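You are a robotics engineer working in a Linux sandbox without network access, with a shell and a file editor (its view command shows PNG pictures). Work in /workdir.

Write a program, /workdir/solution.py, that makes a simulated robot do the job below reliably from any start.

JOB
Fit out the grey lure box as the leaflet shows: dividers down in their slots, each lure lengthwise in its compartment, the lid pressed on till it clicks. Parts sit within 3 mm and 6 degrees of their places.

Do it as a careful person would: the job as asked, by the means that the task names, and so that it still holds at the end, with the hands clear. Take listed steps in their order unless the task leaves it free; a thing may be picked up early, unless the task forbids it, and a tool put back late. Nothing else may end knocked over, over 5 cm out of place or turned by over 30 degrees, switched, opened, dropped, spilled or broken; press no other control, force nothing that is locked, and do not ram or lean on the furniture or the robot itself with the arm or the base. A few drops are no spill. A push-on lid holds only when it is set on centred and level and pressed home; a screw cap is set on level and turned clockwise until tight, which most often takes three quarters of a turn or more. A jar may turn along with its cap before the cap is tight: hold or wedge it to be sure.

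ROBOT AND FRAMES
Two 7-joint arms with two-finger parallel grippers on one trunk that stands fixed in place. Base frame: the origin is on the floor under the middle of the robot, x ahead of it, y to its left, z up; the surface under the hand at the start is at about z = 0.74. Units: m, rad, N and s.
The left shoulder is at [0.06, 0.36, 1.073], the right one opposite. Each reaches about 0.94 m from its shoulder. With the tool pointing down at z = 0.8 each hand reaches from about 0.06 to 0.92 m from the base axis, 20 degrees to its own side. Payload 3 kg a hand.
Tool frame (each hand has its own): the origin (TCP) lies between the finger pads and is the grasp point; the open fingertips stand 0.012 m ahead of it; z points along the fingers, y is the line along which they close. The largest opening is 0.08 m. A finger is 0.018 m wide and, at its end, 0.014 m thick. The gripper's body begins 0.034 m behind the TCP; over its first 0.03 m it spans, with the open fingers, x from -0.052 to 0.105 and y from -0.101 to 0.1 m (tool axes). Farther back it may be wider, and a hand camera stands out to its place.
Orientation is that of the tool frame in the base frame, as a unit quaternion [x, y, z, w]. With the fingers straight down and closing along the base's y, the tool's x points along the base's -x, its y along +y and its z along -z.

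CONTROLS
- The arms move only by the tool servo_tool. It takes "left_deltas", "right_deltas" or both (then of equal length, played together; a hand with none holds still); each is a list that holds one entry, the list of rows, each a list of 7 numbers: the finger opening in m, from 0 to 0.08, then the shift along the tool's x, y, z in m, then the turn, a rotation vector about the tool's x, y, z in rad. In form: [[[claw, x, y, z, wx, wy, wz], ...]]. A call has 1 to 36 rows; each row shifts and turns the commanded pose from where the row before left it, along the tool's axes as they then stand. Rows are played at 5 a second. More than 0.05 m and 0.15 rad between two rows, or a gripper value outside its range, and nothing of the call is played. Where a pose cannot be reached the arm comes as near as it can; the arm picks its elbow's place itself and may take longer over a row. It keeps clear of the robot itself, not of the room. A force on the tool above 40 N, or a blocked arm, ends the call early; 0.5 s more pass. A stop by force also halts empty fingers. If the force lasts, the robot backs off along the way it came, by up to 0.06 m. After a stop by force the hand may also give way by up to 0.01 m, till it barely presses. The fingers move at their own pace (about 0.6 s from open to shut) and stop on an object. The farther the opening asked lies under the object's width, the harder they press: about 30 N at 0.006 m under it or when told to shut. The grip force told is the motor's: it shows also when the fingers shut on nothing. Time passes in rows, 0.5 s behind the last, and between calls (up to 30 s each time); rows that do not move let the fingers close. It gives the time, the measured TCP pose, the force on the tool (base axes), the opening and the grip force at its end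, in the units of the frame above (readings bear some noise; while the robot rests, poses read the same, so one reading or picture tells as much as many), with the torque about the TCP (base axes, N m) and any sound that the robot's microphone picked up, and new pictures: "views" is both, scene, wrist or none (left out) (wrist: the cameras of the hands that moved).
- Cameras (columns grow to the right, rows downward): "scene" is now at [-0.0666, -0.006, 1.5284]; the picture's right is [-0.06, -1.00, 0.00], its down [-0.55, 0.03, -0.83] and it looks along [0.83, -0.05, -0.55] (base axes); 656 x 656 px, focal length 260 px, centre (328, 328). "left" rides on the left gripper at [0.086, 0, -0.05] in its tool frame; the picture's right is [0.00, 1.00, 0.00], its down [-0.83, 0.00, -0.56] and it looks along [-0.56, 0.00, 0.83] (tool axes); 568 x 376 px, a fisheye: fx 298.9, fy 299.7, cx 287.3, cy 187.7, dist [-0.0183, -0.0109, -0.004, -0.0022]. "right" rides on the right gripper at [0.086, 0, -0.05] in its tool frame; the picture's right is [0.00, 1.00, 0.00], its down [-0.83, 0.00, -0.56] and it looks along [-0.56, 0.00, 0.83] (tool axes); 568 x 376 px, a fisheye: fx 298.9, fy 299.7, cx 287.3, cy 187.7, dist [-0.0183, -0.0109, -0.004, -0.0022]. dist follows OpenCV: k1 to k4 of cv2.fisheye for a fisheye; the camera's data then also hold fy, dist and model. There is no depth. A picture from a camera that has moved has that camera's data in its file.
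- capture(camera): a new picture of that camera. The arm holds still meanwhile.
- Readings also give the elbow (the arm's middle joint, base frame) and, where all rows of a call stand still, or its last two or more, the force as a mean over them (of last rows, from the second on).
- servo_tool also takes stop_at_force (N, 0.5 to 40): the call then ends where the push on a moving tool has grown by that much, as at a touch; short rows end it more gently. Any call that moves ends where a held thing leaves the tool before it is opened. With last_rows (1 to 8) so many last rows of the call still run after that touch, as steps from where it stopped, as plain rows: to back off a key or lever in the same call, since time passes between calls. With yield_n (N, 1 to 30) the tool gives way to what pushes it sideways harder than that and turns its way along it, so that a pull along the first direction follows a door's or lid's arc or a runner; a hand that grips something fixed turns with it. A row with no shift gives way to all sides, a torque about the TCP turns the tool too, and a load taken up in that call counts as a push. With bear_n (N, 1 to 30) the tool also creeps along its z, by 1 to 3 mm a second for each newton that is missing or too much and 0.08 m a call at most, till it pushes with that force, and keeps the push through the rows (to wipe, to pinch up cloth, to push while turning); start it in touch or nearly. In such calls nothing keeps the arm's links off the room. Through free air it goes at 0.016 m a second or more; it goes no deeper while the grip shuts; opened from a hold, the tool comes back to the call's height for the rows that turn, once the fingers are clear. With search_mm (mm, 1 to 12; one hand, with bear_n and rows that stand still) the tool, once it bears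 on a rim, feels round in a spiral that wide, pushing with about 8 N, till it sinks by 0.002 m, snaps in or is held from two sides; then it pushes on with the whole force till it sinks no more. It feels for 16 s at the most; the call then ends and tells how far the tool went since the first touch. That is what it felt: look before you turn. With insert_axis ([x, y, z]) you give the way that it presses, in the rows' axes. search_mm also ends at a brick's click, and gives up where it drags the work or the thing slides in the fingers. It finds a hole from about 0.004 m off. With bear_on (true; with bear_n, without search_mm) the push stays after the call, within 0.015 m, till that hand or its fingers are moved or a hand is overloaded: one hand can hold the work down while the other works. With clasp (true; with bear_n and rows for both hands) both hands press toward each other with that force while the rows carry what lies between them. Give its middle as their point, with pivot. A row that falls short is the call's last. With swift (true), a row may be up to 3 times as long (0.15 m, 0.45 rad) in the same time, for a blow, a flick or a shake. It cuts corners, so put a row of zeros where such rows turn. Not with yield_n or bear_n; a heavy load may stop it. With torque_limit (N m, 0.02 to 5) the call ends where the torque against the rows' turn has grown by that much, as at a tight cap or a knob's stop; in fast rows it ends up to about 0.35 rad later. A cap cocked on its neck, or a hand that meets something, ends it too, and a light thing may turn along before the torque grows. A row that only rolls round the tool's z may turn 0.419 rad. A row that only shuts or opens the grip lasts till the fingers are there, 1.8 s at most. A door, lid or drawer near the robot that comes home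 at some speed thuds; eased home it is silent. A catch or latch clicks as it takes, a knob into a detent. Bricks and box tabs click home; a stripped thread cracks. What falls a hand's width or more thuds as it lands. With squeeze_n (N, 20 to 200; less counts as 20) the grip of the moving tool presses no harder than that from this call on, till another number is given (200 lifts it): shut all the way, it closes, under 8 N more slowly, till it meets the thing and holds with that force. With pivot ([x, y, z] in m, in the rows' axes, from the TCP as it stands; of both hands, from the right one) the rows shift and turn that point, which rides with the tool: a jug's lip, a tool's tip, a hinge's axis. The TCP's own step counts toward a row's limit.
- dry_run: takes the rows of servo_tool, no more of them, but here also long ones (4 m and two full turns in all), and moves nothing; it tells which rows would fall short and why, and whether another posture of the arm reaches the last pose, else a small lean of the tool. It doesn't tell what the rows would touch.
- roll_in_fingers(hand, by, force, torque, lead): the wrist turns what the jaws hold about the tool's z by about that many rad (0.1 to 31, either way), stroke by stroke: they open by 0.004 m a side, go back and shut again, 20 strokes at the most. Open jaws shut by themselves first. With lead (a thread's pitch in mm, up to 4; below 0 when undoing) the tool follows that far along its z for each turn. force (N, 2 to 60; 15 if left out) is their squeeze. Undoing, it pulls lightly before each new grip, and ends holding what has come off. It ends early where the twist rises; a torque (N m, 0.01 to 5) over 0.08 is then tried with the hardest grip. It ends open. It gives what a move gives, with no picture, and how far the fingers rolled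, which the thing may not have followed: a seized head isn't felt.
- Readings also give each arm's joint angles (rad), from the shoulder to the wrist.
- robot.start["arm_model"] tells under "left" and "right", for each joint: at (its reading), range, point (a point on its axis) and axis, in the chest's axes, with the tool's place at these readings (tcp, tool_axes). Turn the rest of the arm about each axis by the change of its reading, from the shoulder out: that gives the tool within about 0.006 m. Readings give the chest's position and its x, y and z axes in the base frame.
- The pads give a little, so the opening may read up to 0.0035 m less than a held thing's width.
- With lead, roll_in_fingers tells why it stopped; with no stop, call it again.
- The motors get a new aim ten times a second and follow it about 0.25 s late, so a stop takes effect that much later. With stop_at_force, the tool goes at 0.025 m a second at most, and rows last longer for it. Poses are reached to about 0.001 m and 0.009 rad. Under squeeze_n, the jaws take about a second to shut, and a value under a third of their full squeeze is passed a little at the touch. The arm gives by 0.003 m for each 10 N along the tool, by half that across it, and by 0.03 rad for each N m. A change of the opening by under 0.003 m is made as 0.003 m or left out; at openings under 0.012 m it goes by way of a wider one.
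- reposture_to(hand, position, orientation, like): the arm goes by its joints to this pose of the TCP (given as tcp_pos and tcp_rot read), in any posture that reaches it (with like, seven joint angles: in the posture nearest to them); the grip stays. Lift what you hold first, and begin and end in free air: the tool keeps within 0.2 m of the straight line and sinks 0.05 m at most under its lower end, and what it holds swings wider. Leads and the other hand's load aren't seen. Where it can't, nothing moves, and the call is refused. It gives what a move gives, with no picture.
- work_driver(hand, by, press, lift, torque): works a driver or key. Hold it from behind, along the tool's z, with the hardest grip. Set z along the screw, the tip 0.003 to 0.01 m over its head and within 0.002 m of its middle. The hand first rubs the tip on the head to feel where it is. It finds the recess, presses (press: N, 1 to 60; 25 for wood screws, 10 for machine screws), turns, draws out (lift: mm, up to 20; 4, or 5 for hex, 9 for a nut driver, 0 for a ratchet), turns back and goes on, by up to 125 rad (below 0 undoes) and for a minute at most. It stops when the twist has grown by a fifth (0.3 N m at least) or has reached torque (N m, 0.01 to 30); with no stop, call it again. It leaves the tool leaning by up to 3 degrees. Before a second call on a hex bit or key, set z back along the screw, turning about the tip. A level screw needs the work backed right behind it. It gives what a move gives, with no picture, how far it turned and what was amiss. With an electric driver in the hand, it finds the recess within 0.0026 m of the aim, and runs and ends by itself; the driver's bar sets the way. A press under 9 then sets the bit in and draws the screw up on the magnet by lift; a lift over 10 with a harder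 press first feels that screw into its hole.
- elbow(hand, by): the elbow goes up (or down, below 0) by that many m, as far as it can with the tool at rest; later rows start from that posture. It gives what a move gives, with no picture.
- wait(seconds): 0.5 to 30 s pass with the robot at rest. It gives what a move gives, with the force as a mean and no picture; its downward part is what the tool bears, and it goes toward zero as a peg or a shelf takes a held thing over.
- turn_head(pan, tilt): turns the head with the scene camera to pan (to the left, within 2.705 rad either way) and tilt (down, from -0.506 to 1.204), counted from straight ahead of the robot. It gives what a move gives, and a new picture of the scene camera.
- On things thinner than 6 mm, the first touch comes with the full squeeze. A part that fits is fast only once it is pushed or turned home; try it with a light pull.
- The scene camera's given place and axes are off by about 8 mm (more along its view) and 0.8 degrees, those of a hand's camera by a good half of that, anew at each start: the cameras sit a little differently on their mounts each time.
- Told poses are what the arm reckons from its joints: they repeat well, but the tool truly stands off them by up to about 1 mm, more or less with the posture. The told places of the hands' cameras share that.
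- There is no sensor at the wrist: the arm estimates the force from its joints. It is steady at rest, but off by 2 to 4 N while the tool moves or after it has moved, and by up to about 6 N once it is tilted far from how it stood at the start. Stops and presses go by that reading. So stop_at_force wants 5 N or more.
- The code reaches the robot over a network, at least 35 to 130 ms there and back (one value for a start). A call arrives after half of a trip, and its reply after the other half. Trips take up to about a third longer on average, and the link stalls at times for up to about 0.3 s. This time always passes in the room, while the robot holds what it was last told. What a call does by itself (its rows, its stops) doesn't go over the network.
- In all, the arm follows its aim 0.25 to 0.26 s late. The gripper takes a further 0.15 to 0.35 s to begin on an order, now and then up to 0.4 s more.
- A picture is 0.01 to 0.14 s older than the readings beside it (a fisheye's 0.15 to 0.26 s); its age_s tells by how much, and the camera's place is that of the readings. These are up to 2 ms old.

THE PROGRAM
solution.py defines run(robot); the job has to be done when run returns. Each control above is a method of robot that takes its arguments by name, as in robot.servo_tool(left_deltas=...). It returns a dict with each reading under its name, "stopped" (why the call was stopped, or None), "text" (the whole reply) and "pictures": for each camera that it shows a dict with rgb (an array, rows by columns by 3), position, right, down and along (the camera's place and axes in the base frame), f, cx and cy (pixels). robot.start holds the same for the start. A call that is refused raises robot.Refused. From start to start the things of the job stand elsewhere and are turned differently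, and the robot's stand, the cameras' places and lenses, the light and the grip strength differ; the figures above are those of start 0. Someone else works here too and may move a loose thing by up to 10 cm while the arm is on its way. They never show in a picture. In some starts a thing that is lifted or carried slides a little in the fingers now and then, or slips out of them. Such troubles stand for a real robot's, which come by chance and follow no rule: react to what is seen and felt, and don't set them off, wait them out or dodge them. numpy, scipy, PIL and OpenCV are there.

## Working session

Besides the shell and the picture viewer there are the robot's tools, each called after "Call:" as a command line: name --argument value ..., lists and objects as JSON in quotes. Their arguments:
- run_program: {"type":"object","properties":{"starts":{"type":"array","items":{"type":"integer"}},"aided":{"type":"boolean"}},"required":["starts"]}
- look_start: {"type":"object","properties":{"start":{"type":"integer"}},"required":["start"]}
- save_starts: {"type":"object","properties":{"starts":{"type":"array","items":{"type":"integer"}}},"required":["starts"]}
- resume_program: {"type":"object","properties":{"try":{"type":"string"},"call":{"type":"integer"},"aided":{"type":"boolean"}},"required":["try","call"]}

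Start 0 reads:
time_s: 0.0
left_tcp_pos: [0.407, 0.0549, 1.0878]
left_tcp_rot: [0.0, 1.0, 0.0, 0.0]
left_force: [0.0, 0.0, 0.0]
left_ft_torque: [0.0, 0.0, 0.0]
left_finger_gap: 0.08
left_grip_force: 0.1
left_joint angles: [0.557, -0.272, 0.155, 2.321, 0.047, 1.089, 0.684]
left_elbow: [0.048, 0.3532, 1.3991]
right_tcp_pos: [0.5246, -0.4251, 1.0652]
right_tcp_rot: [-0.001, 1.0, -0.001, -0.002]
right_force: [0.0, 0.0, 0.0]
right_ft_torque: [0.0, 0.0, 0.0]
right_finger_gap: 0.08
right_grip_force: 0.1
right_joint angles: [-0.131, -0.225, -0.007, 2.337, -0.005, 1.031, -0.138]
right_elbow: [0.07, -0.3623, 1.399]
chest position: [0.0001, 0.0001, 1.0729]
chest axes: [[1.0, 0.0004, 0.0], [-0.0004, 1.0, 0.0], [0.0, 0.0, 1.0]]
head pan, tilt: [-0.061, 0.585]
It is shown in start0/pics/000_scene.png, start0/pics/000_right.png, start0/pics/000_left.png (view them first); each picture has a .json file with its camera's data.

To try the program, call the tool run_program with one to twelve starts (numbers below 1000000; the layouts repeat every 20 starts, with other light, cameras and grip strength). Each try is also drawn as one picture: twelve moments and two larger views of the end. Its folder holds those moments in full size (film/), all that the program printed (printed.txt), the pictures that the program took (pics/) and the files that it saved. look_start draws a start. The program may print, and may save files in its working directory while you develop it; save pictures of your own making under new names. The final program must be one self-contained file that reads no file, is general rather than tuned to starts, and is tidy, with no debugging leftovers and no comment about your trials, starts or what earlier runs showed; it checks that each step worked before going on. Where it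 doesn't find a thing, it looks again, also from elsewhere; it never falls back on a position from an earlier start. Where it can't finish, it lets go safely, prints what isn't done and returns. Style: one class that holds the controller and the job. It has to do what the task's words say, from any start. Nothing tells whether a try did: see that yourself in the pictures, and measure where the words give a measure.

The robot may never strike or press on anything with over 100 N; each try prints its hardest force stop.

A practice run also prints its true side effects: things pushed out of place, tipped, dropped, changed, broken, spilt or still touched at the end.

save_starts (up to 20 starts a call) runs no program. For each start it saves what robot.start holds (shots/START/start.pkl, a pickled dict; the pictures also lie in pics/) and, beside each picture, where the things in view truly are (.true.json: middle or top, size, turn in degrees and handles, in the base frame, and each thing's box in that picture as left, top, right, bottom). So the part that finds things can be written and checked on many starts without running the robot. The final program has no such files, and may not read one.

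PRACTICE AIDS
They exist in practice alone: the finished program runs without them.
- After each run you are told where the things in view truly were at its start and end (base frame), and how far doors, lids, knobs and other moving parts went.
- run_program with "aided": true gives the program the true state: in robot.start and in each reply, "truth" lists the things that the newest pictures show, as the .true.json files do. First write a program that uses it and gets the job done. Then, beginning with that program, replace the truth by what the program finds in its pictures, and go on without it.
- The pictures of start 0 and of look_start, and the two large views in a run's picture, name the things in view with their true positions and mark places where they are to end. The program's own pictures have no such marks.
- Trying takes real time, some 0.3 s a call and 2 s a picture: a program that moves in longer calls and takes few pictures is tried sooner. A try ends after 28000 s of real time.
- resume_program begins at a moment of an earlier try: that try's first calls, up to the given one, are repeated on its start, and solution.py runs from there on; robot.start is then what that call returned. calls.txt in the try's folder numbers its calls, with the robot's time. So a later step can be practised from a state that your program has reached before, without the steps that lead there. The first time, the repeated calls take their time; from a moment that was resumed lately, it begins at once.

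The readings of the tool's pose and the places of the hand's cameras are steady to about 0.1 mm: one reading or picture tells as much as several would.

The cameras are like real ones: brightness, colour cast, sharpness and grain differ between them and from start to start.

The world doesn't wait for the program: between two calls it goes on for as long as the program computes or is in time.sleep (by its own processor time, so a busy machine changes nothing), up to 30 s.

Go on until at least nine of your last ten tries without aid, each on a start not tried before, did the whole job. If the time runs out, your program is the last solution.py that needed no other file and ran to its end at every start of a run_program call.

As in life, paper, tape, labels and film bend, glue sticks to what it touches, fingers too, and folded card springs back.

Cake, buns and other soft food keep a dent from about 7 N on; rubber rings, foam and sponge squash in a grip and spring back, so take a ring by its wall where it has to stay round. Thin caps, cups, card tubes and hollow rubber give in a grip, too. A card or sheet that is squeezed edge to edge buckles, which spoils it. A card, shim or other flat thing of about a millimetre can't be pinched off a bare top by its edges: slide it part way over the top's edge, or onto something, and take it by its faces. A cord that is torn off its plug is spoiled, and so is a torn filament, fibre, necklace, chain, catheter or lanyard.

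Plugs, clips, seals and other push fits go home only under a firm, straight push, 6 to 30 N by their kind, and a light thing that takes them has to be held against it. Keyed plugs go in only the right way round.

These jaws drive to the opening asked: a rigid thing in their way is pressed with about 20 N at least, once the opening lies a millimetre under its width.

```bash
cd /workdir; ls -laR . | head -50; cat start0/pics/*.json; nproc; free -g; python3 -c "import cv2, scipy, numpy; print(cv2.__version__, scipy.__version__, numpy.__version__)"
```

```text
.:
total 16
drwxr-xr-x  4 agent agent 4096 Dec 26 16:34 .
drwxr-xr-x 22 root  root  4096 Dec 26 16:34 ..
drwxr-xr-x  2 agent agent 4096 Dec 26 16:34 pics
drwxr-xr-x  3 agent agent 4096 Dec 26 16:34 start0

./pics:
total 8
drwxr-xr-x 2 agent agent 4096 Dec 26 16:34 .
drwxr-xr-x 4 agent agent 4096 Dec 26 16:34 ..

./start0:
total 12
drwxr-xr-x 3 agent agent 4096 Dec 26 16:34 .
drwxr-xr-x 4 agent agent 4096 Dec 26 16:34 ..
drwxr-xr-x 2 agent agent 4096 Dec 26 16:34 pics

./start0/pics:
total 1232
drwxr-xr-x 2 agent agent   4096 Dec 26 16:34 .
drwxr-xr-x 3 agent agent   4096 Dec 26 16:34 ..
-rw-r--r-- 1 agent agent    272 Jan  1  1970 000_left.json
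-rw-r--r-- 1 agent agent 346618 Jan  1  1970 000_left.png
-rw-r--r-- 1 agent agent    275 Jan  1  1970 000_right.json
-rw-r--r-- 1 agent agent 282818 Jan  1  1970 000_right.png
-rw-r--r-- 1 agent agent    199 Jan  1  1970 000_scene.json
-rw-r--r-- 1 agent agent 605880 Jan  1  1970 000_scene.png
{"position": [0.3207, 0.0554, 1.1383], "right": [-0.002, 1.0, 0.0004], "down": [0.8268, 0.0014, 0.5625], "along": [0.5625, 0.0015, -0.8268], "f": 298.9, "cx": 287.3, "cy": 187.7, "fy": 299.7, "dist": [-0.0183, -0.0109, -0.004, -0.0022], "model": "fisheye", "age_s": 0.208}{"position": [0.4386, -0.4254, 1.1162], "right": [-0.0039, 1.0, -0.0012], "down": [0.8284, 0.0039, 0.5601], "along": [0.5601, 0.0012, -0.8284], "f": 298.9, "cx": 287.3, "cy": 187.7, "fy": 299.7, "dist": [-0.0183, -0.0109, -0.004, -0.0022], "model": "fisheye", "age_s": 0.216}{"position": [-0.0666, -0.006, 1.5284], "right": [-0.0605, -0.9982, 0.0], "down": [-0.5507, 0.0334, -0.834], "along": [0.8325, -0.0504, -0.5517], "f": 259.6, "cx": 328.0, "cy": 328.0, "age_s": 0.025}2
               total        used        free      shared  buff/cache   available
Mem:               3           0           3           0           0           3
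Swap:              0           0           0
4.12.0 1.16.1 2.3.5
```

View /workdir/start0/pics/000_scene.png

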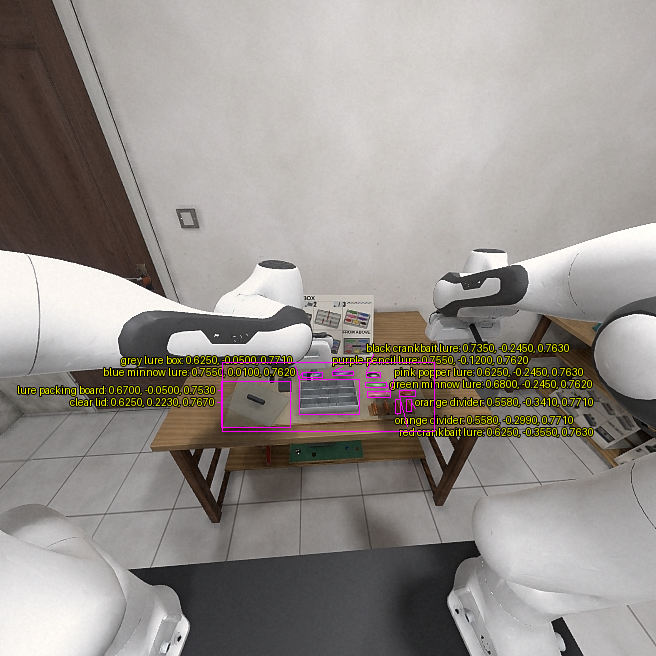

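View /workdir/start0/pics/000_right.png

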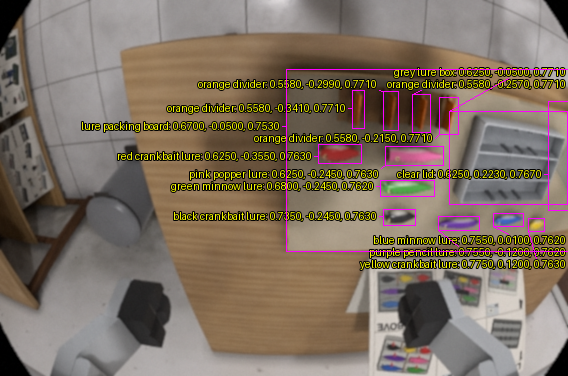

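View /workdir/start0/pics/000_left.png

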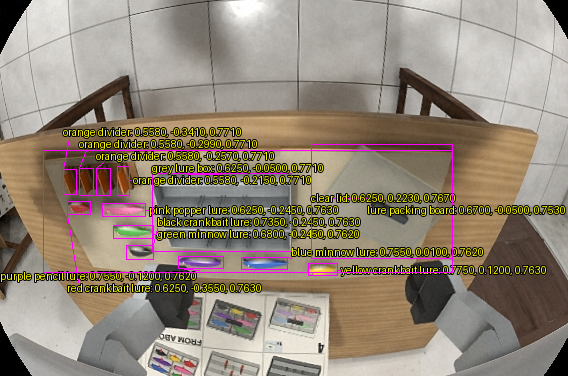

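Call:
save_starts --starts '[0,1,2,3,4,5,6,7,8,9,10,11,12,13,14,15,16,17,18,19]'

```text
shots/0: start.pkl, pics/000_scene.true.json, pics/000_right.true.json, pics/000_left.true.json
shots/1: start.pkl, pics/000_scene.true.json, pics/000_right.true.json, pics/000_left.true.json
shots/2: start.pkl, pics/000_scene.true.json, pics/000_right.true.json, pics/000_left.true.json
shots/3: start.pkl, pics/000_scene.true.json, pics/000_right.true.json, pics/000_left.true.json
shots/4: start.pkl, pics/000_scene.true.json, pics/000_right.true.json, pics/000_left.true.json
shots/5: start.pkl, pics/000_scene.true.json, pics/000_right.true.json, pics/000_left.true.json
shots/6: start.pkl, pics/000_scene.true.json, pics/000_right.true.json, pics/000_left.true.json
shots/7: start.pkl, pics/000_scene.true.json, pics/000_right.true.json, pics/000_left.true.json
shots/8: start.pkl, pics/000_scene.true.json, pics/000_right.true.json, pics/000_left.true.json
shots/9: start.pkl, pics/000_scene.true.json, pics/000_right.true.json, pics/000_left.true.json
shots/10: start.pkl, pics/000_scene.true.json, pics/000_right.true.json, pics/000_left.true.json
shots/11: start.pkl, pics/000_scene.true.json, pics/000_right.true.json, pics/000_left.true.json
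shots/12: start.pkl, pics/000_scene.true.json, pics/000_right.true.json, pics/000_left.true.json
shots/13: start.pkl, pics/000_scene.true.json, pics/000_right.true.json, pics/000_left.true.json
shots/14: start.pkl, pics/000_scene.true.json, pics/000_right.true.json, pics/000_left.true.json
shots/15: start.pkl, pics/000_scene.true.json, pics/000_right.true.json, pics/000_left.true.json
shots/16: start.pkl, pics/000_scene.true.json, pics/000_right.true.json, pics/000_left.true.json
shots/17: start.pkl, pics/000_scene.true.json, pics/000_right.true.json, pics/000_left.true.json
shots/18: start.pkl, pics/000_scene.true.json, pics/000_right.true.json, pics/000_left.true.json
shots/19: start.pkl, pics/000_scene.true.json, pics/000_right.true.json, pics/000_left.true.json
```

Call:
look_start --start 1

```text
time_s: 0.0
left_tcp_pos: [0.53, 0.285, 1.0125]
left_tcp_rot: [0.0, 1.0, 0.0, 0.0]
left_force: [0.0, 0.0, 0.0]
left_ft_torque: [0.0, 0.0, 0.0]
left_finger_gap: 0.08
left_grip_force: 0.1
left_joint angles: [0.093, -0.14, 0.065, 2.393, 0.01, 0.888, 0.15]
left_elbow: [0.097, 0.3511, 1.397]
right_tcp_pos: [0.6223, -0.1958, 1.057]
right_tcp_rot: [0.0, 1.0, 0.0, 0.0]
right_force: [0.0, 0.0, 0.0]
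right_ft_torque: [0.0, 0.0, 0.0]
right_finger_gap: 0.08
right_grip_force: 0.0
right_joint angles: [0.211, 0.126, 0.077, 1.946, -0.01, 1.07, 0.291]
right_elbow: [0.1769, -0.3291, 1.3758]
chest position: [0.0, 0.0002, 1.0731]
chest axes: [[1.0, 0.0, 0.0], [0.0, 1.0, 0.0], [0.0, 0.0, 1.0]]
head pan, tilt: [0.321, 0.824]
pictures: runs/002_start1/pics/000_scene.png, runs/002_start1/pics/000_right.png, runs/002_start1/pics/000_left.png
```

```bash
cd /workdir; ls shots/0 shots/0/pics; cat shots/0/pics/000_scene.true.json; echo; python3 -c "
import pickle
s=pickle.load(open('shots/0/start.pkl','rb'))
for k,v in s.items():
    if k=='pictures':
        for c,p in v.items(): print(c,{a:(b if a!='rgb' else b.shape) for a,b in p.items()})
    else: print(k,':',v)
"
```

```text
shots/0:
pics
start.pkl

shots/0/pics:
000_left.json
000_left.png
000_left.true.json
000_right.json
000_right.png
000_right.true.json
000_scene.json
000_scene.png
000_scene.true.json
{"time_s": 0.0, "things": [{"name": "orange divider", "centre": [0.558, -0.215, 0.771], "size": [0.003, 0.04, 0.029], "yaw": -90.0, "tilt": 0, "foot_top_z": [0.757, 0.786]}, {"name": "orange divider", "centre": [0.558, -0.257, 0.771], "size": [0.003, 0.04, 0.029], "yaw": -90.0, "tilt": 0, "foot_top_z": [0.757, 0.786]}, {"name": "orange divider", "centre": [0.558, -0.299, 0.771], "size": [0.003, 0.04, 0.029], "yaw": -90.0, "tilt": 0, "foot_top_z": [0.757, 0.786], "box": [395, 399, 400, 413]}, {"name": "orange divider", "centre": [0.558, -0.341, 0.771], "size": [0.003, 0.04, 0.029], "yaw": -90.0, "tilt": 0, "foot_top_z": [0.757, 0.786], "box": [406, 399, 411, 411]}, {"name": "green minnow lure", "centre": [0.68, -0.245, 0.762], "size": [0.016, 0.021, 0.087], "yaw": -76.0, "tilt": 90, "foot_top_z": [0.754, 0.77], "box": [365, 382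, 386, 387]}, {"name": "blue minnow lure", "centre": [0.755, 0.01, 0.762], "size": [0.016, 0.021, 0.087], "yaw": -76.0, "tilt": 90, "foot_top_z": [0.754, 0.77], "box": [302, 372, 322, 377]}, {"name": "pink popper lure", "centre": [0.625, -0.245, 0.763], "size": [0.019, 0.021, 0.089], "yaw": -88.0, "tilt": 90, "foot_top_z": [0.754, 0.773], "box": [367, 391, 390, 397]}, {"name": "purple pencil lure", "centre": [0.755, -0.12, 0.762], "size": [0.017, 0.019, 0.092], "yaw": -76.0, "tilt": 90, "foot_top_z": [0.754, 0.771], "box": [332, 371, 353, 375]}, {"name": "red crankbait lure", "centre": [0.625, -0.355, 0.763], "size": [0.018, 0.024, 0.055], "yaw": -81.0, "tilt": 90, "foot_top_z": [0.754, 0.772], "box": [399, 390, 415, 396]}, {"name": "yellow crankbait lure", "centre": [0.775, 0.12, 0.763], "size": [0.018, 0.024, 0.055], "yaw": -81.0, "tilt": 90, "foot_top_z": [0.754, 0.772]}, {"name": "black crankbait lure", "centre": [0.735, -0.245, 0.763], "size": [0.018, 0.024, 0.055], "yaw": -81.0, "tilt": 90, "foot_top_z": [0.754, 0.772], "box": [366, 372, 380, 377]}, {"name": "clear lid", "centre": [0.625, 0.223, 0.767], "size": [0.222, 0.141, 0.026], "yaw": 61.0, "tilt": 0, "foot_top_z": [0.754, 0.78], "box": [221, 381, 290, 427]}, {"name": "grey lure box", "centre": [0.625, -0.05, 0.771], "size": [0.216, 0.135, 0.034], "yaw": -90.0, "tilt": 0, "foot_top_z": [0.754, 0.788], "box": [299, 379, 359, 414]}, {"name": "lure packing board", "centre": [0.67, -0.05, 0.753], "size": [0.75, 0.3, 0.026], "yaw": -90.0, "tilt": 0, "foot_top_z": [0.74, 0.766], "box": [222, 362, 434, 431]}]}
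stopped : None
text : time_s: 0.0
left_tcp_pos: [0.407, 0.0549, 1.0878]
left_tcp_rot: [0.0, 1.0, 0.0, 0.0]
left_force: [0.0, 0.0, 0.0]
left_ft_torque: [0.0, 0.0, 0.0]
left_finger_gap: 0.08
left_grip_force: 0.1
left_joint angles: [0.557, -0.272, 0.155, 2.321, 0.047, 1.089, 0.684]
left_elbow: [0.048, 0.3532, 1.3991]
right_tcp_pos: [0.5246, -0.4251, 1.0652]
right_tcp_rot: [-0.001, 1.0, -0.001, -0.002]
right_force: [0.0, 0.0, 0.0]
right_ft_torque: [0.0, 0.0, 0.0]
right_finger_gap: 0.08
right_grip_force: 0.1
right_joint angles: [-0.131, -0.225, -0.007, 2.337, -0.005, 1.031, -0.138]
right_elbow: [0.07, -0.3623, 1.399]
chest position: [0.0001, 0.0001, 1.0729]
chest axes: [[1.0, 0.0004, 0.0], [-0.0004, 1.0, 0.0], [0.0, 0.0, 1.0]]
head pan, tilt: [-0.061, 0.585]
time_s : 0.0
left_tcp_pos : [0.407, 0.0549, 1.0878]
left_tcp_rot : [0.0, 1.0, 0.0, 0.0]
left_force : [0.0, 0.0, 0.0]
left_ft_torque : [0.0, 0.0, 0.0]
left_finger_gap : 0.08
left_grip_force : 0.1
left_joint angles : [0.557, -0.272, 0.155, 2.321, 0.047, 1.089, 0.684]
left_elbow : [0.048, 0.3532, 1.3991]
right_tcp_pos : [0.5246, -0.4251, 1.0652]
right_tcp_rot : [-0.001, 1.0, -0.001, -0.002]
right_force : [0.0, 0.0, 0.0]
right_ft_torque : [0.0, 0.0, 0.0]
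right_finger_gap : 0.08
right_grip_force : 0.1
right_joint angles : [-0.131, -0.225, -0.007, 2.337, -0.005, 1.031, -0.138]
right_elbow : [0.07, -0.3623, 1.399]
chest position : [0.0001, 0.0001, 1.0729]
chest axes : [[1.0, 0.0004, 0.0], [-0.0004, 1.0, 0.0], [0.0, 0.0, 1.0]]
head pan, tilt : [-0.061, 0.585]
scene {'position': array([-0.0666, -0.006 ,  1.5284]), 'right': array([-0.0605, -0.9982,  0.    ]), 'down': array([-0.5507,  0.0334, -0.834 ]), 'along': array([ 0.8325, -0.0504, -0.5517]), 'f': 259.6, 'cx': 328.0, 'cy': 328.0, 'age_s': 0.025, 'rgb': (656, 656, 3)}
right {'position': array([ 0.4386, -0.4254,  1.1162]), 'right': array([-0.0039,  1.    , -0.0012]), 'down': array([0.8284, 0.0039, 0.5601]), 'along': array([ 0.5601,  0.0012, -0.8284]), 'f': 298.9, 'cx': 287.3, 'cy': 187.7, 'fy': 299.7, 'dist': array([-0.0183, -0.0109, -0.004 , -0.0022]), 'model': 'fisheye', 'age_s': 0.216, 'rgb': (376, 568, 3)}
left {'position': array([0.3207, 0.0554, 1.1383]), 'right': array([-2.e-03,  1.e+00,  4.e-04]), 'down': array([0.8268, 0.0014, 0.5625]), 'along': array([ 0.5625,  0.0015, -0.8268]), 'f': 298.9, 'cx': 287.3, 'cy': 187.7, 'fy': 299.7, 'dist': array([-0.0183, -0.0109, -0.004 , -0.0022]), 'model': 'fisheye', 'age_s': 0.208, 'rgb': (376, 568, 3)}
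arm_model : {'left': {'at': [0.55606, -0.27262, 0.15516, 2.32181, 0.04695, 1.08943, 0.68434], 'range': [[-2.86234, 2.86234], [-1.72788, 1.72788], [-2.86234, 2.86234], [0.10472, 3.03687], [-2.86234, 2.86234], [-0.57596, 3.12414], [-3.64774, 2.07694]], 'point': [[0.06, 0.36, 0.0], [0.06, 0.36, 0.0], [-0.0122, 0.4049, 0.3043], [0.0477, 0.3526, 0.3263], [0.3387, 0.1104, 0.2216], [0.3387, 0.1104, 0.2216], [0.4069, 0.0548, 0.1147]], 'axis': [[0.0, 0.0, -1.0], [0.5279, 0.8493, 0.0], [0.2286, -0.1421, -0.9631], [0.648, 0.7605, 0.0416], [-0.6871, 0.5602, 0.4627], [0.6319, 0.7751, 0.0], [-0.0003, 0.0002, 1.0]], 'slides': [False, False, False, False, False, False, False], 'tcp': [0.4069, 0.0548, 0.0147], 'tool_axes': [[-1.0, -0.0003, -0.0003], [-0.0003, 1.0, -0.0002], [0.0003, -0.0002, -1.0]]}, 'right': {'at': [-0.13177, -0.22497, -0.00716, 2.33734, -0.00436, 1.03166, -0.1384], 'range': [[-2.86234, 2.86234], [-1.72788, 1.72788], [-2.86234, 2.86234], [0.10472, 3.03687], [-2.86234, 2.86234], [-0.57596, 3.12414], [-3.64774, 2.07694]], 'point': [[0.06, -0.36, 0.0], [0.06, -0.36, 0.0], [-0.0099, -0.3507, 0.308], [0.0698, -0.3619, 0.3264], [0.4378, -0.413, 0.1992], [0.4378, -0.413, 0.1992], [0.5247, -0.4252, 0.092]], 'axis': [[0.0, 0.0, 1.0], [0.1313, 0.9913, 0.0], [-0.2211, 0.0293, 0.9748], [0.1381, 0.9904, 0.0016], [0.8488, -0.1176, -0.5155], [0.1359, 0.9907, -0.0022], [-0.0027, -0.0019, -1.0]], 'slides': [False, False, False, False, False, False, False], 'tcp': [0.5244, -0.4254, -0.008], 'tool_axes': [[-1.0, -0.0022, 0.0027], [-0.0022, 1.0, -0.0019], [-0.0027, -0.0019, -1.0]]}}
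```

View /workdir/runs/002_start1/pics/000_scene.png

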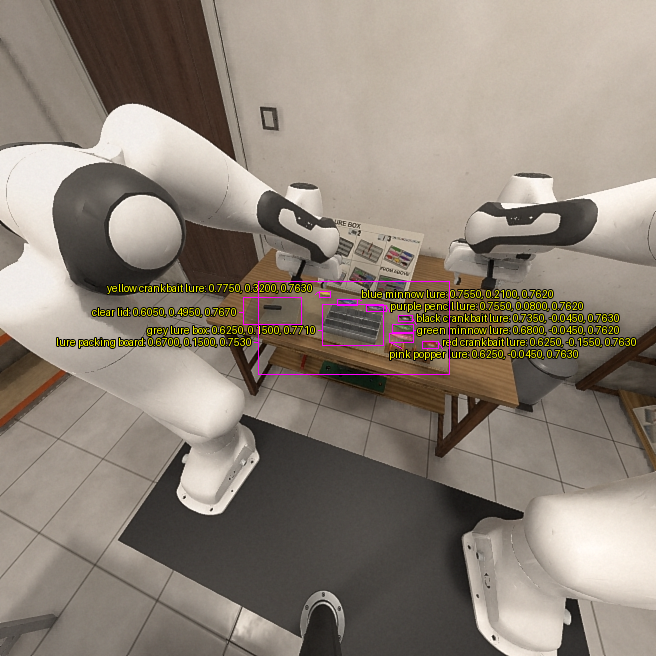

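View /workdir/runs/002_start1/pics/000_right.png

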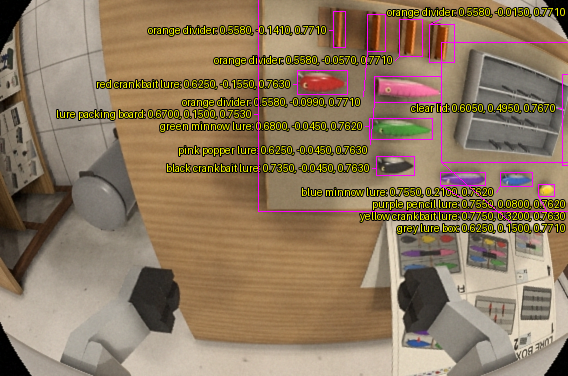

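```bash
cd /workdir; cat > tab.py <<'E'
import json,pickle
for s in range(20):
    st=pickle.load(open(f'shots/{s}/start.pkl','rb'))
    th={}
    for c in ['scene','left','right']:
        for t in json.load(open(f'shots/{s}/pics/000_{c}.true.json'))['things']:
            th[(t['name'],tuple(t['centre']))]=t
    print('==',s,'L',st['left_tcp_pos'],st['left_tcp_rot'],'R',st['right_tcp_pos'],st['right_tcp_rot'],st['head pan, tilt'], st['chest position'])
    for k in sorted(th):
        t=th[k]; print('   ',t['name'],t['centre'],t['size'],t['yaw'],t['tilt'],t['foot_top_z'], {a:b for a,b in t.items() if a not in('name','centre','size','yaw','tilt','foot_top_z','box')} or '')
E
python3 tab.py | head -130
```

```text
== 0 L [0.407, 0.0549, 1.0878] [0.0, 1.0, 0.0, 0.0] R [0.5246, -0.4251, 1.0652] [-0.001, 1.0, -0.001, -0.002] [-0.061, 0.585] [0.0001, 0.0001, 1.0729]
    black crankbait lure [0.735, -0.245, 0.763] [0.018, 0.024, 0.055] -81.0 90 [0.754, 0.772] 
    blue minnow lure [0.755, 0.01, 0.762] [0.016, 0.021, 0.087] -76.0 90 [0.754, 0.77] 
    clear lid [0.625, 0.223, 0.767] [0.222, 0.141, 0.026] 61.0 0 [0.754, 0.78] 
    green minnow lure [0.68, -0.245, 0.762] [0.016, 0.021, 0.087] -76.0 90 [0.754, 0.77] 
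    grey lure box [0.625, -0.05, 0.771] [0.216, 0.135, 0.034] -90.0 0 [0.754, 0.788] 
    lure packing board [0.67, -0.05, 0.753] [0.75, 0.3, 0.026] -90.0 0 [0.74, 0.766] 
    orange divider [0.558, -0.341, 0.771] [0.003, 0.04, 0.029] -90.0 0 [0.757, 0.786] 
    orange divider [0.558, -0.299, 0.771] [0.003, 0.04, 0.029] -90.0 0 [0.757, 0.786] 
    orange divider [0.558, -0.257, 0.771] [0.003, 0.04, 0.029] -90.0 0 [0.757, 0.786] 
    orange divider [0.558, -0.215, 0.771] [0.003, 0.04, 0.029] -90.0 0 [0.757, 0.786] 
    pink popper lure [0.625, -0.245, 0.763] [0.019, 0.021, 0.089] -88.0 90 [0.754, 0.773] 
    purple pencil lure [0.755, -0.12, 0.762] [0.017, 0.019, 0.092] -76.0 90 [0.754, 0.771] 
    red crankbait lure [0.625, -0.355, 0.763] [0.018, 0.024, 0.055] -81.0 90 [0.754, 0.772] 
    yellow crankbait lure [0.775, 0.12, 0.763] [0.018, 0.024, 0.055] -81.0 90 [0.754, 0.772] 
== 1 L [0.53, 0.285, 1.0125] [0.0, 1.0, 0.0, 0.0] R [0.6223, -0.1958, 1.057] [0.0, 1.0, 0.0, 0.0] [0.321, 0.824] [0.0, 0.0002, 1.0731]
    black crankbait lure [0.735, -0.045, 0.763] [0.018, 0.024, 0.055] -80.0 90 [0.754, 0.772] 
    blue minnow lure [0.755, 0.21, 0.762] [0.016, 0.021, 0.087] -75.0 90 [0.754, 0.77] 
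    clear lid [0.605, 0.495, 0.767] [0.222, 0.141, 0.026] 104.0 0 [0.754, 0.78] 
    green minnow lure [0.68, -0.045, 0.762] [0.016, 0.021, 0.087] -75.0 90 [0.754, 0.77] 
    grey lure box [0.625, 0.15, 0.771] [0.216, 0.135, 0.034] -90.0 0 [0.754, 0.788] 
    lure packing board [0.67, 0.15, 0.753] [0.75, 0.3, 0.026] -90.0 0 [0.74, 0.766] 
    orange divider [0.558, -0.141, 0.771] [0.003, 0.04, 0.029] -90.0 0 [0.757, 0.786] 
    orange divider [0.558, -0.099, 0.771] [0.003, 0.04, 0.029] -90.0 0 [0.757, 0.786] 
    orange divider [0.558, -0.057, 0.771] [0.003, 0.04, 0.029] -90.0 0 [0.757, 0.786] 
    orange divider [0.558, -0.015, 0.771] [0.003, 0.04, 0.029] -90.0 0 [0.757, 0.786] 
    pink popper lure [0.625, -0.045, 0.763] [0.019, 0.021, 0.089] -88.0 90 [0.754, 0.773] 
    purple pencil lure [0.755, 0.08, 0.762] [0.017, 0.019, 0.092] -74.0 90 [0.754, 0.771] 
    red crankbait lure [0.625, -0.155, 0.763] [0.018, 0.024, 0.055] -80.0 90 [0.754, 0.772] 
    yellow crankbait lure [0.775, 0.32, 0.763] [0.018, 0.024, 0.055] -80.0 90 [0.754, 0.772] 
== 2 L [0.6002, 0.1085, 1.0085] [-0.001, 1.0, 0.0, 0.0] R [0.5083, -0.4099, 1.0548] [-0.001, 1.0, 0.0, 0.0] [0.084, 0.909] [0.0002, 0.0001, 1.0731]
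    black crankbait lure [0.585, -0.195, 0.763] [0.018, 0.024, 0.055] -81.0 90 [0.754, 0.772] 
    blue minnow lure [0.605, 0.06, 0.762] [0.016, 0.021, 0.087] -75.0 90 [0.754, 0.77] 
    clear lid [0.466, 0.24, 0.767] [0.222, 0.141, 0.026] -14.0 0 [0.754, 0.78] 
    green minnow lure [0.53, -0.195, 0.762] [0.016, 0.021, 0.087] -75.0 90 [0.754, 0.77] 
    grey lure box [0.475, 0.0, 0.771] [0.216, 0.135, 0.034] -90.0 0 [0.754, 0.788] 
    lure box leaflet [0.819, 0.022, 0.873] [0.42, 0.193, 0.265] -88.0 0 [0.74, 1.005] 
    lure packing board [0.52, 0.0, 0.753] [0.75, 0.3, 0.026] -90.0 0 [0.74, 0.766] 
    orange divider [0.408, -0.291, 0.771] [0.003, 0.04, 0.029] -90.0 0 [0.757, 0.786] 
    orange divider [0.408, -0.249, 0.771] [0.003, 0.04, 0.029] -90.0 0 [0.757, 0.786] 
    orange divider [0.408, -0.207, 0.771] [0.003, 0.04, 0.029] -90.0 0 [0.757, 0.786] 
    orange divider [0.408, -0.165, 0.771] [0.003, 0.04, 0.029] -90.0 0 [0.757, 0.786] 
    pink popper lure [0.475, -0.195, 0.763] [0.019, 0.021, 0.089] -88.0 90 [0.754, 0.773] 
    purple pencil lure [0.605, -0.07, 0.762] [0.017, 0.019, 0.092] -75.0 90 [0.754, 0.771] 
    red crankbait lure [0.475, -0.305, 0.763] [0.018, 0.024, 0.055] -81.0 90 [0.754, 0.772] 
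    yellow crankbait lure [0.625, 0.17, 0.763] [0.018, 0.024, 0.055] -81.0 90 [0.754, 0.772] 
== 3 L [0.634, 0.1303, 1.0787] [0.0, 1.0, 0.0, 0.0] R [0.4995, -0.3352, 1.0323] [0.0, 1.0, 0.0, 0.0] [0.007, 0.866] [0.0, -0.0001, 1.0733]
    black crankbait lure [0.685, -0.195, 0.763] [0.018, 0.024, 0.055] -81.0 90 [0.754, 0.772] 
    blue minnow lure [0.705, 0.06, 0.762] [0.016, 0.021, 0.087] -76.0 90 [0.754, 0.77] 
    clear lid [0.58, 0.252, 0.767] [0.222, 0.141, 0.026] -90.0 0 [0.754, 0.78] 
    green minnow lure [0.63, -0.195, 0.762] [0.016, 0.021, 0.087] -76.0 90 [0.754, 0.77] 
    grey lure box [0.575, 0.0, 0.771] [0.216, 0.135, 0.034] -90.0 0 [0.754, 0.788] 
    lure box leaflet [0.919, -0.03, 0.873] [0.42, 0.193, 0.265] -82.0 0 [0.74, 1.005] 
    lure packing board [0.62, 0.0, 0.753] [0.75, 0.3, 0.026] -90.0 0 [0.74, 0.766] 
    orange divider [0.508, -0.291, 0.771] [0.003, 0.04, 0.029] -90.0 0 [0.757, 0.786] 
    orange divider [0.508, -0.249, 0.771] [0.003, 0.04, 0.029] -90.0 0 [0.757, 0.786] 
    orange divider [0.508, -0.207, 0.771] [0.003, 0.04, 0.029] -90.0 0 [0.757, 0.786] 
    orange divider [0.508, -0.165, 0.771] [0.003, 0.04, 0.029] -90.0 0 [0.757, 0.786] 
    pink popper lure [0.575, -0.195, 0.763] [0.019, 0.021, 0.089] -88.0 90 [0.754, 0.773] 
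    purple pencil lure [0.705, -0.07, 0.762] [0.017, 0.019, 0.092] -76.0 90 [0.754, 0.771] 
    red crankbait lure [0.575, -0.305, 0.763] [0.018, 0.024, 0.055] -81.0 90 [0.754, 0.772] 
    yellow crankbait lure [0.725, 0.17, 0.763] [0.018, 0.024, 0.055] -81.0 90 [0.754, 0.772] 
== 4 L [0.6768, 0.1665, 1.0637] [-0.001, 1.0, 0.0, 0.0] R [0.5438, -0.3613, 1.092] [0.0, 1.0, 0.0, 0.0] [-0.017, 0.707] [-0.0, 0.0, 1.0732]
    black crankbait lure [0.685, -0.245, 0.763] [0.018, 0.024, 0.055] -80.0 90 [0.754, 0.772] 
    blue minnow lure [0.705, 0.01, 0.762] [0.016, 0.021, 0.087] -75.0 90 [0.754, 0.77] 
    clear lid [0.557, 0.187, 0.767] [0.222, 0.141, 0.026] 91.0 0 [0.754, 0.78] 
    green minnow lure [0.63, -0.245, 0.762] [0.016, 0.021, 0.087] -75.0 90 [0.754, 0.77] 
    grey lure box [0.575, -0.05, 0.771] [0.216, 0.135, 0.034] -90.0 0 [0.754, 0.788] 
    lure box leaflet [0.918, -0.063, 0.873] [0.42, 0.193, 0.265] -91.0 0 [0.74, 1.005] 
    lure packing board [0.62, -0.05, 0.753] [0.75, 0.3, 0.026] -90.0 0 [0.74, 0.766] 
    orange divider [0.508, -0.341, 0.771] [0.003, 0.04, 0.029] -90.0 0 [0.757, 0.786] 
    orange divider [0.508, -0.299, 0.771] [0.003, 0.04, 0.029] -90.0 0 [0.757, 0.786] 
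    orange divider [0.508, -0.257, 0.771] [0.003, 0.04, 0.029] -90.0 0 [0.757, 0.786] 
    orange divider [0.508, -0.215, 0.771] [0.003, 0.04, 0.029] -90.0 0 [0.757, 0.786] 
    pink popper lure [0.575, -0.245, 0.763] [0.019, 0.021, 0.089] -88.0 90 [0.754, 0.773] 
    purple pencil lure [0.705, -0.12, 0.762] [0.017, 0.019, 0.092] -74.0 90 [0.754, 0.771] 
    red crankbait lure [0.575, -0.355, 0.763] [0.018, 0.024, 0.055] -80.0 90 [0.754, 0.772] 
    yellow crankbait lure [0.725, 0.12, 0.763] [0.018, 0.024, 0.055] -80.0 90 [0.754, 0.772] 
== 5 L [0.4797, 0.3211, 1.0994] [-0.001, 1.0, 0.0, 0.0] R [0.6178, -0.197, 1.0288] [0.0, 1.0, 0.001, 0.001] [0.276, 0.972] [-0.0001, -0.0001, 1.073]
    black crankbait lure [0.585, -0.045, 0.763] [0.018, 0.024, 0.055] -79.0 90 [0.754, 0.772] 
    blue minnow lure [0.605, 0.21, 0.762] [0.016, 0.021, 0.087] -73.0 90 [0.754, 0.77] 
    clear lid [0.435, 0.463, 0.767] [0.222, 0.141, 0.026] 114.0 0 [0.754, 0.78] 
    green minnow lure [0.53, -0.045, 0.762] [0.016, 0.021, 0.087] -73.0 90 [0.754, 0.77] 
    grey lure box [0.475, 0.15, 0.771] [0.216, 0.135, 0.034] -90.0 0 [0.754, 0.788] 
    lure box leaflet [0.8, 0.119, 0.873] [0.42, 0.193, 0.265] -85.0 0 [0.74, 1.005] 
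    lure packing board [0.52, 0.15, 0.753] [0.75, 0.3, 0.026] -90.0 0 [0.74, 0.766] 
    orange divider [0.408, -0.141, 0.771] [0.003, 0.04, 0.029] -90.0 0 [0.757, 0.786] 
    orange divider [0.408, -0.099, 0.771] [0.003, 0.04, 0.029] -90.0 0 [0.757, 0.786] 
    orange divider [0.408, -0.057, 0.771] [0.003, 0.04, 0.029] -90.0 0 [0.757, 0.786] 
    orange divider [0.408, -0.015, 0.771] [0.003, 0.04, 0.029] -90.0 0 [0.757, 0.786] 
    pink popper lure [0.475, -0.045, 0.763] [0.019, 0.021, 0.089] -88.0 90 [0.754, 0.773] 
    purple pencil lure [0.605, 0.08, 0.762] [0.017, 0.019, 0.092] -73.0 90 [0.754, 0.771] 
    red crankbait lure [0.475, -0.155, 0.763] [0.018, 0.024, 0.055] -79.0 90 [0.754, 0.772] 
    yellow crankbait lure [0.625, 0.32, 0.763] [0.018, 0.024, 0.055] -79.0 90 [0.754, 0.772] 
== 6 L [0.6207, 0.1792, 1.0413] [0.0, 1.0, 0.0, 0.0] R [0.4339, -0.3478, 1.065] [0.0, 1.0, 0.0, -0.001] [-0.016, 0.88] [0.0003, 0.0001, 1.0732]
    black crankbait lure [0.585, -0.195, 0.763] [0.018, 0.024, 0.055] -81.0 90 [0.754, 0.772] 
    blue minnow lure [0.605, 0.06, 0.762] [0.016, 0.021, 0.087] -76.0 90 [0.754, 0.77] 
    clear lid [0.48, 0.252, 0.767] [0.222, 0.141, 0.026] -90.0 0 [0.754, 0.78] 
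    green minnow lure [0.53, -0.195, 0.762] [0.016, 0.021, 0.087] -76.0 90 [0.754, 0.77] 
    grey lure box [0.475, 0.0, 0.771] [0.216, 0.135, 0.034] -90.0 0 [0.754, 0.788] 
    lure box leaflet [0.795, 0.017, 0.873] [0.42, 0.193, 0.265] -88.0 0 [0.74, 1.005] 
    lure packing board [0.52, 0.0, 0.753] [0.75, 0.3, 0.026] -90.0 0 [0.74, 0.766] 
    orange divider [0.408, -0.291, 0.771] [0.003, 0.04, 0.029] -90.0 0 [0.757, 0.786] 
    orange divider [0.408, -0.249, 0.771] [0.003, 0.04, 0.029] -90.0 0 [0.757, 0.786] 
    orange divider [0.408, -0.207, 0.771] [0.003, 0.04, 0.029] -90.0 0 [0.757, 0.786] 
    orange divider [0.408, -0.165, 0.771] [0.003, 0.04, 0.029] -90.0 0 [0.757, 0.786] 
    pink popper lure [0.475, -0.195, 0.763] [0.019, 0.021, 0.089] -88.0 90 [0.754, 0.773] 
    purple pencil lure [0.605, -0.07, 0.762] [0.017, 0.019, 0.092] -76.0 90 [0.754, 0.771] 
    red crankbait lure [0.475, -0.305, 0.763] [0.018, 0.024, 0.055] -81.0 90 [0.754, 0.772] 
    yellow crankbait lure [0.625, 0.17, 0.763] [0.018, 0.024, 0.055] -81.0 90 [0.754, 0.772] 
== 7 L [0.5098, 0.2484, 1.0826] [-0.001, 1.0, 0.0, 0.001] R [0.6005, -0.2788, 1.0667] [0.0, 1.0, 0.0, -0.001] [0.152, 0.923] [0.0001, -0.0001, 1.073]
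    black crankbait lure [0.635, -0.095, 0.763] [0.018, 0.024, 0.055] -81.0 90 [0.754, 0.772] 
    blue minnow lure [0.655, 0.16, 0.762] [0.016, 0.021, 0.087] -76.0 90 [0.754, 0.77] 
    clear lid [0.53, 0.352, 0.767] [0.222, 0.141, 0.026] -90.0 0 [0.754, 0.78] 
    green minnow lure [0.58, -0.095, 0.762] [0.016, 0.021, 0.087] -76.0 90 [0.754, 0.77] 
    grey lure box [0.525, 0.1, 0.771] [0.216, 0.135, 0.034] -90.0 0 [0.754, 0.788] 
    lure packing board [0.57, 0.1, 0.753] [0.75, 0.3, 0.026] -90.0 0 [0.74, 0.766] 
    orange divider [0.458, -0.191, 0.771] [0.003, 0.04, 0.029] -90.0 0 [0.757, 0.786] 
    orange divider [0.458, -0.149, 0.771] [0.003, 0.04, 0.029] -90.0 0 [0.757, 0.786] 
    orange divider [0.458, -0.107, 0.771] [0.003, 0.04, 0.029] -90.0 0 [0.757, 0.786] 
    orange divider [0.458, -0.065, 0.771] [0.003, 0.04, 0.029] -90.0 0 [0.757, 0.786] 
    pink popper lure [0.525, -0.095, 0.763] [0.019, 0.021, 0.089] -88.0 90 [0.754, 0.773] 
    purple pencil lure [0.655, 0.03, 0.762] [0.017, 0.019, 0.092] -76.0 90 [0.754, 0.771] 
    red crankbait lure [0.525, -0.205, 0.763] [0.018, 0.024, 0.055] -81.0 90 [0.754, 0.772] 
    yellow crankbait lure [0.675, 0.27, 0.763] [0.018, 0.024, 0.055] -81.0 90 [0.754, 0.772] 
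== 8 L [0.5095, 0.1774, 1.0599] [0.001, 1.0, 0.0, 0.0] R [0.5372, -0.2068, 1.0653] [0.0, 1.0, 0.0, 0.0] [0.15, 0.649] [0.0001, 0.0001, 1.0729]
    black crankbait lure [0.685, -0.095, 0.763] [0.018, 0.024, 0.055] -82.0 90 [0.754, 0.772] 
    blue minnow lure [0.705, 0.16, 0.762] [0.016, 0.021, 0.087] -77.0 90 [0.754, 0.77] 
    clear lid [0.588, 0.378, 0.767] [0.222, 0.141, 0.026] -99.0 0 [0.754, 0.78] 
    green minnow lure [0.63, -0.095, 0.762] [0.016, 0.021, 0.087] -77.0 90 [0.754, 0.77] Traceback (most recent call last):
  File "/workdir/tab.py", line 8, in <module>
    print('==',s,'L',st['left_tcp_pos'],st['left_tcp_rot'],'R',st['right_tcp_pos'],st['right_tcp_rot'],st['head pan, tilt'], st['chest position'])
    ~~~~~^^^^^^^^^^^^^^^^^^^^^^^^^^^^^^^^^^^^^^^^^^^^^^^^^^^^^^^^^^^^^^^^^^^^^^^^^^^^^^^^^^^^^^^^^^^^^^^^^^^^^^^^^^^^^^^^^^^^^^^^^^^^^^^^^^^^^^^^^
BrokenPipeError: [Errno 32] Broken pipe
```

```bash
cd /workdir; cat > tab.py <<'E'
import json,pickle,numpy as np
for s in range(20):
    st=pickle.load(open(f'shots/{s}/start.pkl','rb'))
    th={}
    for c in ['scene','left','right']:
        for t in json.load(open(f'shots/{s}/pics/000_{c}.true.json'))['things']:
            th[(t['name'],tuple(t['centre']))]=t
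    b=[t for t in th.values() if t['name']=='grey lure box'][0]
    bc=np.array(b['centre'])
    print('==',s,'box',bc,b['yaw'],'L',st['left_tcp_pos'],'R',st['right_tcp_pos'])
    print('    ',' '.join(f"{k[0][:5]}{np.round((np.array(k[1])-bc)[:2]*1000).astype(int)}"+(f"@{th[k]['yaw']:.0f}" if k[0][:5] in('clear','lure ') else '') for k in sorted(th) if k[0][:4]!='grey'))
E
python3 tab.py
```

```text
== 0 box [ 0.625 -0.05   0.771] -90.0 L [0.407, 0.0549, 1.0878] R [0.5246, -0.4251, 1.0652]
     black[ 110 -195] blue [130  60] clear[  0 273]@61 green[  55 -195] lure [45  0]@-90 orang[ -67 -291] orang[ -67 -249] orang[ -67 -207] orang[ -67 -165] pink [   0 -195] purpl[130 -70] red c[   0 -305] yello[150 170]
== 1 box [0.625 0.15  0.771] -90.0 L [0.53, 0.285, 1.0125] R [0.6223, -0.1958, 1.057]
     black[ 110 -195] blue [130  60] clear[-20 345]@104 green[  55 -195] lure [45  0]@-90 orang[ -67 -291] orang[ -67 -249] orang[ -67 -207] orang[ -67 -165] pink [   0 -195] purpl[130 -70] red c[   0 -305] yello[150 170]
== 2 box [0.475 0.    0.771] -90.0 L [0.6002, 0.1085, 1.0085] R [0.5083, -0.4099, 1.0548]
     black[ 110 -195] blue [130  60] clear[ -9 240]@-14 green[  55 -195] lure [344  22]@-88 lure [45  0]@-90 orang[ -67 -291] orang[ -67 -249] orang[ -67 -207] orang[ -67 -165] pink [   0 -195] purpl[130 -70] red c[   0 -305] yello[150 170]
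== 3 box [0.575 0.    0.771] -90.0 L [0.634, 0.1303, 1.0787] R [0.4995, -0.3352, 1.0323]
     black[ 110 -195] blue [130  60] clear[  5 252]@-90 green[  55 -195] lure [344 -30]@-82 lure [45  0]@-90 orang[ -67 -291] orang[ -67 -249] orang[ -67 -207] orang[ -67 -165] pink [   0 -195] purpl[130 -70] red c[   0 -305] yello[150 170]
== 4 box [ 0.575 -0.05   0.771] -90.0 L [0.6768, 0.1665, 1.0637] R [0.5438, -0.3613, 1.092]
     black[ 110 -195] blue [130  60] clear[-18 237]@91 green[  55 -195] lure [343 -13]@-91 lure [45  0]@-90 orang[ -67 -291] orang[ -67 -249] orang[ -67 -207] orang[ -67 -165] pink [   0 -195] purpl[130 -70] red c[   0 -305] yello[150 170]
== 5 box [0.475 0.15  0.771] -90.0 L [0.4797, 0.3211, 1.0994] R [0.6178, -0.197, 1.0288]
     black[ 110 -195] blue [130  60] clear[-40 313]@114 green[  55 -195] lure [325 -31]@-85 lure [45  0]@-90 orang[ -67 -291] orang[ -67 -249] orang[ -67 -207] orang[ -67 -165] pink [   0 -195] purpl[130 -70] red c[   0 -305] yello[150 170]
== 6 box [0.475 0.    0.771] -90.0 L [0.6207, 0.1792, 1.0413] R [0.4339, -0.3478, 1.065]
     black[ 110 -195] blue [130  60] clear[  5 252]@-90 green[  55 -195] lure [320  17]@-88 lure [45  0]@-90 orang[ -67 -291] orang[ -67 -249] orang[ -67 -207] orang[ -67 -165] pink [   0 -195] purpl[130 -70] red c[   0 -305] yello[150 170]
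== 7 box [0.525 0.1   0.771] -90.0 L [0.5098, 0.2484, 1.0826] R [0.6005, -0.2788, 1.0667]
     black[ 110 -195] blue [130  60] clear[  5 252]@-90 green[  55 -195] lure [45  0]@-90 orang[ -67 -291] orang[ -67 -249] orang[ -67 -207] orang[ -67 -165] pink [   0 -195] purpl[130 -70] red c[   0 -305] yello[150 170]
== 8 box [0.575 0.1   0.771] -90.0 L [0.5095, 0.1774, 1.0599] R [0.5372, -0.2068, 1.0653]
     black[ 110 -195] blue [130  60] clear[ 13 278]@-99 green[  55 -195] lure [312  93]@-91 lure [45  0]@-90 orang[ -67 -291] orang[ -67 -249] orang[ -67 -207] orang[ -67 -165] pink [   0 -195] purpl[130 -70] red c[   0 -305] yello[150 170]
== 9 box [0.475 0.    0.771] -90.0 L [0.4821, 0.0601, 1.0388] R [0.5472, -0.324, 1.0531]
     black[ 110 -195] blue [130  60] clear[-20 266]@58 green[  55 -195] lure [334  55]@-97 lure [45  0]@-90 orang[ -67 -291] orang[ -67 -249] orang[ -67 -207] orang[ -67 -165] pink [   0 -195] purpl[130 -70] red c[   0 -305] yello[150 170]
== 10 box [0.425 0.1   0.771] -90.0 L [0.5032, 0.1743, 0.9984] R [0.5604, -0.2041, 1.0074]
     black[ 110 -195] blue [130  60] clear[-19 231]@171 green[  55 -195] lure [319 -53]@-92 lure [45  0]@-90 orang[ -67 -291] orang[ -67 -249] orang[ -67 -207] orang[ -67 -165] pink [   0 -195] purpl[130 -70] red c[   0 -305] yello[150 170]
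== 11 box [0.625 0.1   0.771] -90.0 L [0.4968, 0.1822, 1.019] R [0.5884, -0.2696, 1.0946]
     black[ 110 -195] blue [130  60] clear[-70 301]@-86 green[  55 -195] lure [45  0]@-90 orang[ -67 -291] orang[ -67 -249] orang[ -67 -207] orang[ -67 -165] pink [   0 -195] purpl[130 -70] red c[   0 -305] yello[150 170]
== 12 box [0.475 0.05  0.771] -90.0 L [0.6524, 0.1536, 1.0937] R [0.5353, -0.3534, 1.0823]
     black[ 110 -195] blue [130  60] clear[-17 293]@24 green[  55 -195] lure [336  14]@-95 lure [45  0]@-90 orang[ -67 -291] orang[ -67 -249] orang[ -67 -207] orang[ -67 -165] pink [   0 -195] purpl[130 -70] red c[   0 -305] yello[150 170]
== 13 box [0.475 0.    0.771] -90.0 L [0.5189, 0.1197, 1.1016] R [0.4532, -0.3071, 1.0773]
     black[ 110 -195] blue [130  60] clear[-14 323]@-87 green[  55 -195] lure [328  56]@-94 lure [45  0]@-90 orang[ -67 -291] orang[ -67 -249] orang[ -67 -207] orang[ -67 -165] pink [   0 -195] purpl[130 -70] red c[   0 -305] yello[150 170]
== 14 box [0.575 0.05  0.771] -90.0 L [0.5304, 0.2215, 1.0676] R [0.5151, -0.2594, 1.0331]
     black[ 110 -195] blue [130  60] clear[-45 246]@99 green[  55 -195] lure [45  0]@-90 orang[ -67 -291] orang[ -67 -249] orang[ -67 -207] orang[ -67 -165] pink [   0 -195] purpl[130 -70] red c[   0 -305] yello[150 170]
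== 15 box [0.625 0.1   0.771] -90.0 L [0.4814, 0.2351, 1.038] R [0.5689, -0.2777, 1.1009]
     black[ 110 -195] blue [130  60] clear[-40 325]@-81 green[  55 -195] lure [45  0]@-90 orang[ -67 -291] orang[ -67 -249] orang[ -67 -207] orang[ -67 -165] pink [   0 -195] purpl[130 -70] red c[   0 -305] yello[150 170]
== 16 box [0.525 0.    0.771] -90.0 L [0.6382, 0.1929, 1.0953] R [0.4621, -0.3134, 1.0533]
     black[ 110 -195] blue [130  60] clear[-24 320]@-63 green[  55 -195] lure [340 -28]@-97 lure [45  0]@-90 orang[ -67 -291] orang[ -67 -249] orang[ -67 -207] orang[ -67 -165] pink [   0 -195] purpl[130 -70] red c[   0 -305] yello[150 170]
== 17 box [0.525 0.1   0.771] -90.0 L [0.464, 0.2437, 1.0618] R [0.5871, -0.1853, 1.0676]
     black[ 110 -195] blue [130  60] clear[-23 275]@-103 green[  55 -195] lure [45  0]@-90 orang[ -67 -291] orang[ -67 -249] orang[ -67 -207] orang[ -67 -165] pink [   0 -195] purpl[130 -70] red c[   0 -305] yello[150 170]
== 18 box [0.575 0.15  0.771] -90.0 L [0.5505, 0.2766, 1.0616] R [0.5332, -0.2142, 1.0083]
     black[ 110 -195] blue [130  60] clear[-11 260]@-80 green[  55 -195] lure [45  0]@-90 orang[ -67 -291] orang[ -67 -249] orang[ -67 -207] orang[ -67 -165] pink [   0 -195] purpl[130 -70] red c[   0 -305] yello[150 170]
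== 19 box [0.475 0.1   0.771] -90.0 L [0.6565, 0.2394, 1.0626] R [0.5015, -0.2079, 1.0148]
     black[ 110 -195] blue [130  60] clear[-59 292]@-87 green[  55 -195] lure [339  74]@-82 lure [45  0]@-90 orang[ -67 -291] orang[ -67 -249] orang[ -67 -207] orang[ -67 -165] pink [   0 -195] purpl[130 -70] red c[   0 -305] yello[150 170]
```

```bash
cd /workdir; mkdir -p v; python3 -c "
from PIL import Image
a=Image.open('shots/2/pics/000_left.png').resize((1136,752),Image.LANCZOS).rotate(180)
b=Image.open('shots/10/pics/000_right.png').resize((1136,752),Image.LANCZOS).rotate(180)
c=Image.new('RGB',(1136,1504));c.paste(a,(0,0));c.paste(b,(0,752));c.save('v/a.png')
Image.open('shots/10/pics/000_scene.png').crop((200,200,480,480)).resize((1120,1120),Image.LANCZOS).save('v/b.png')
"
```

```text
(no output)
```

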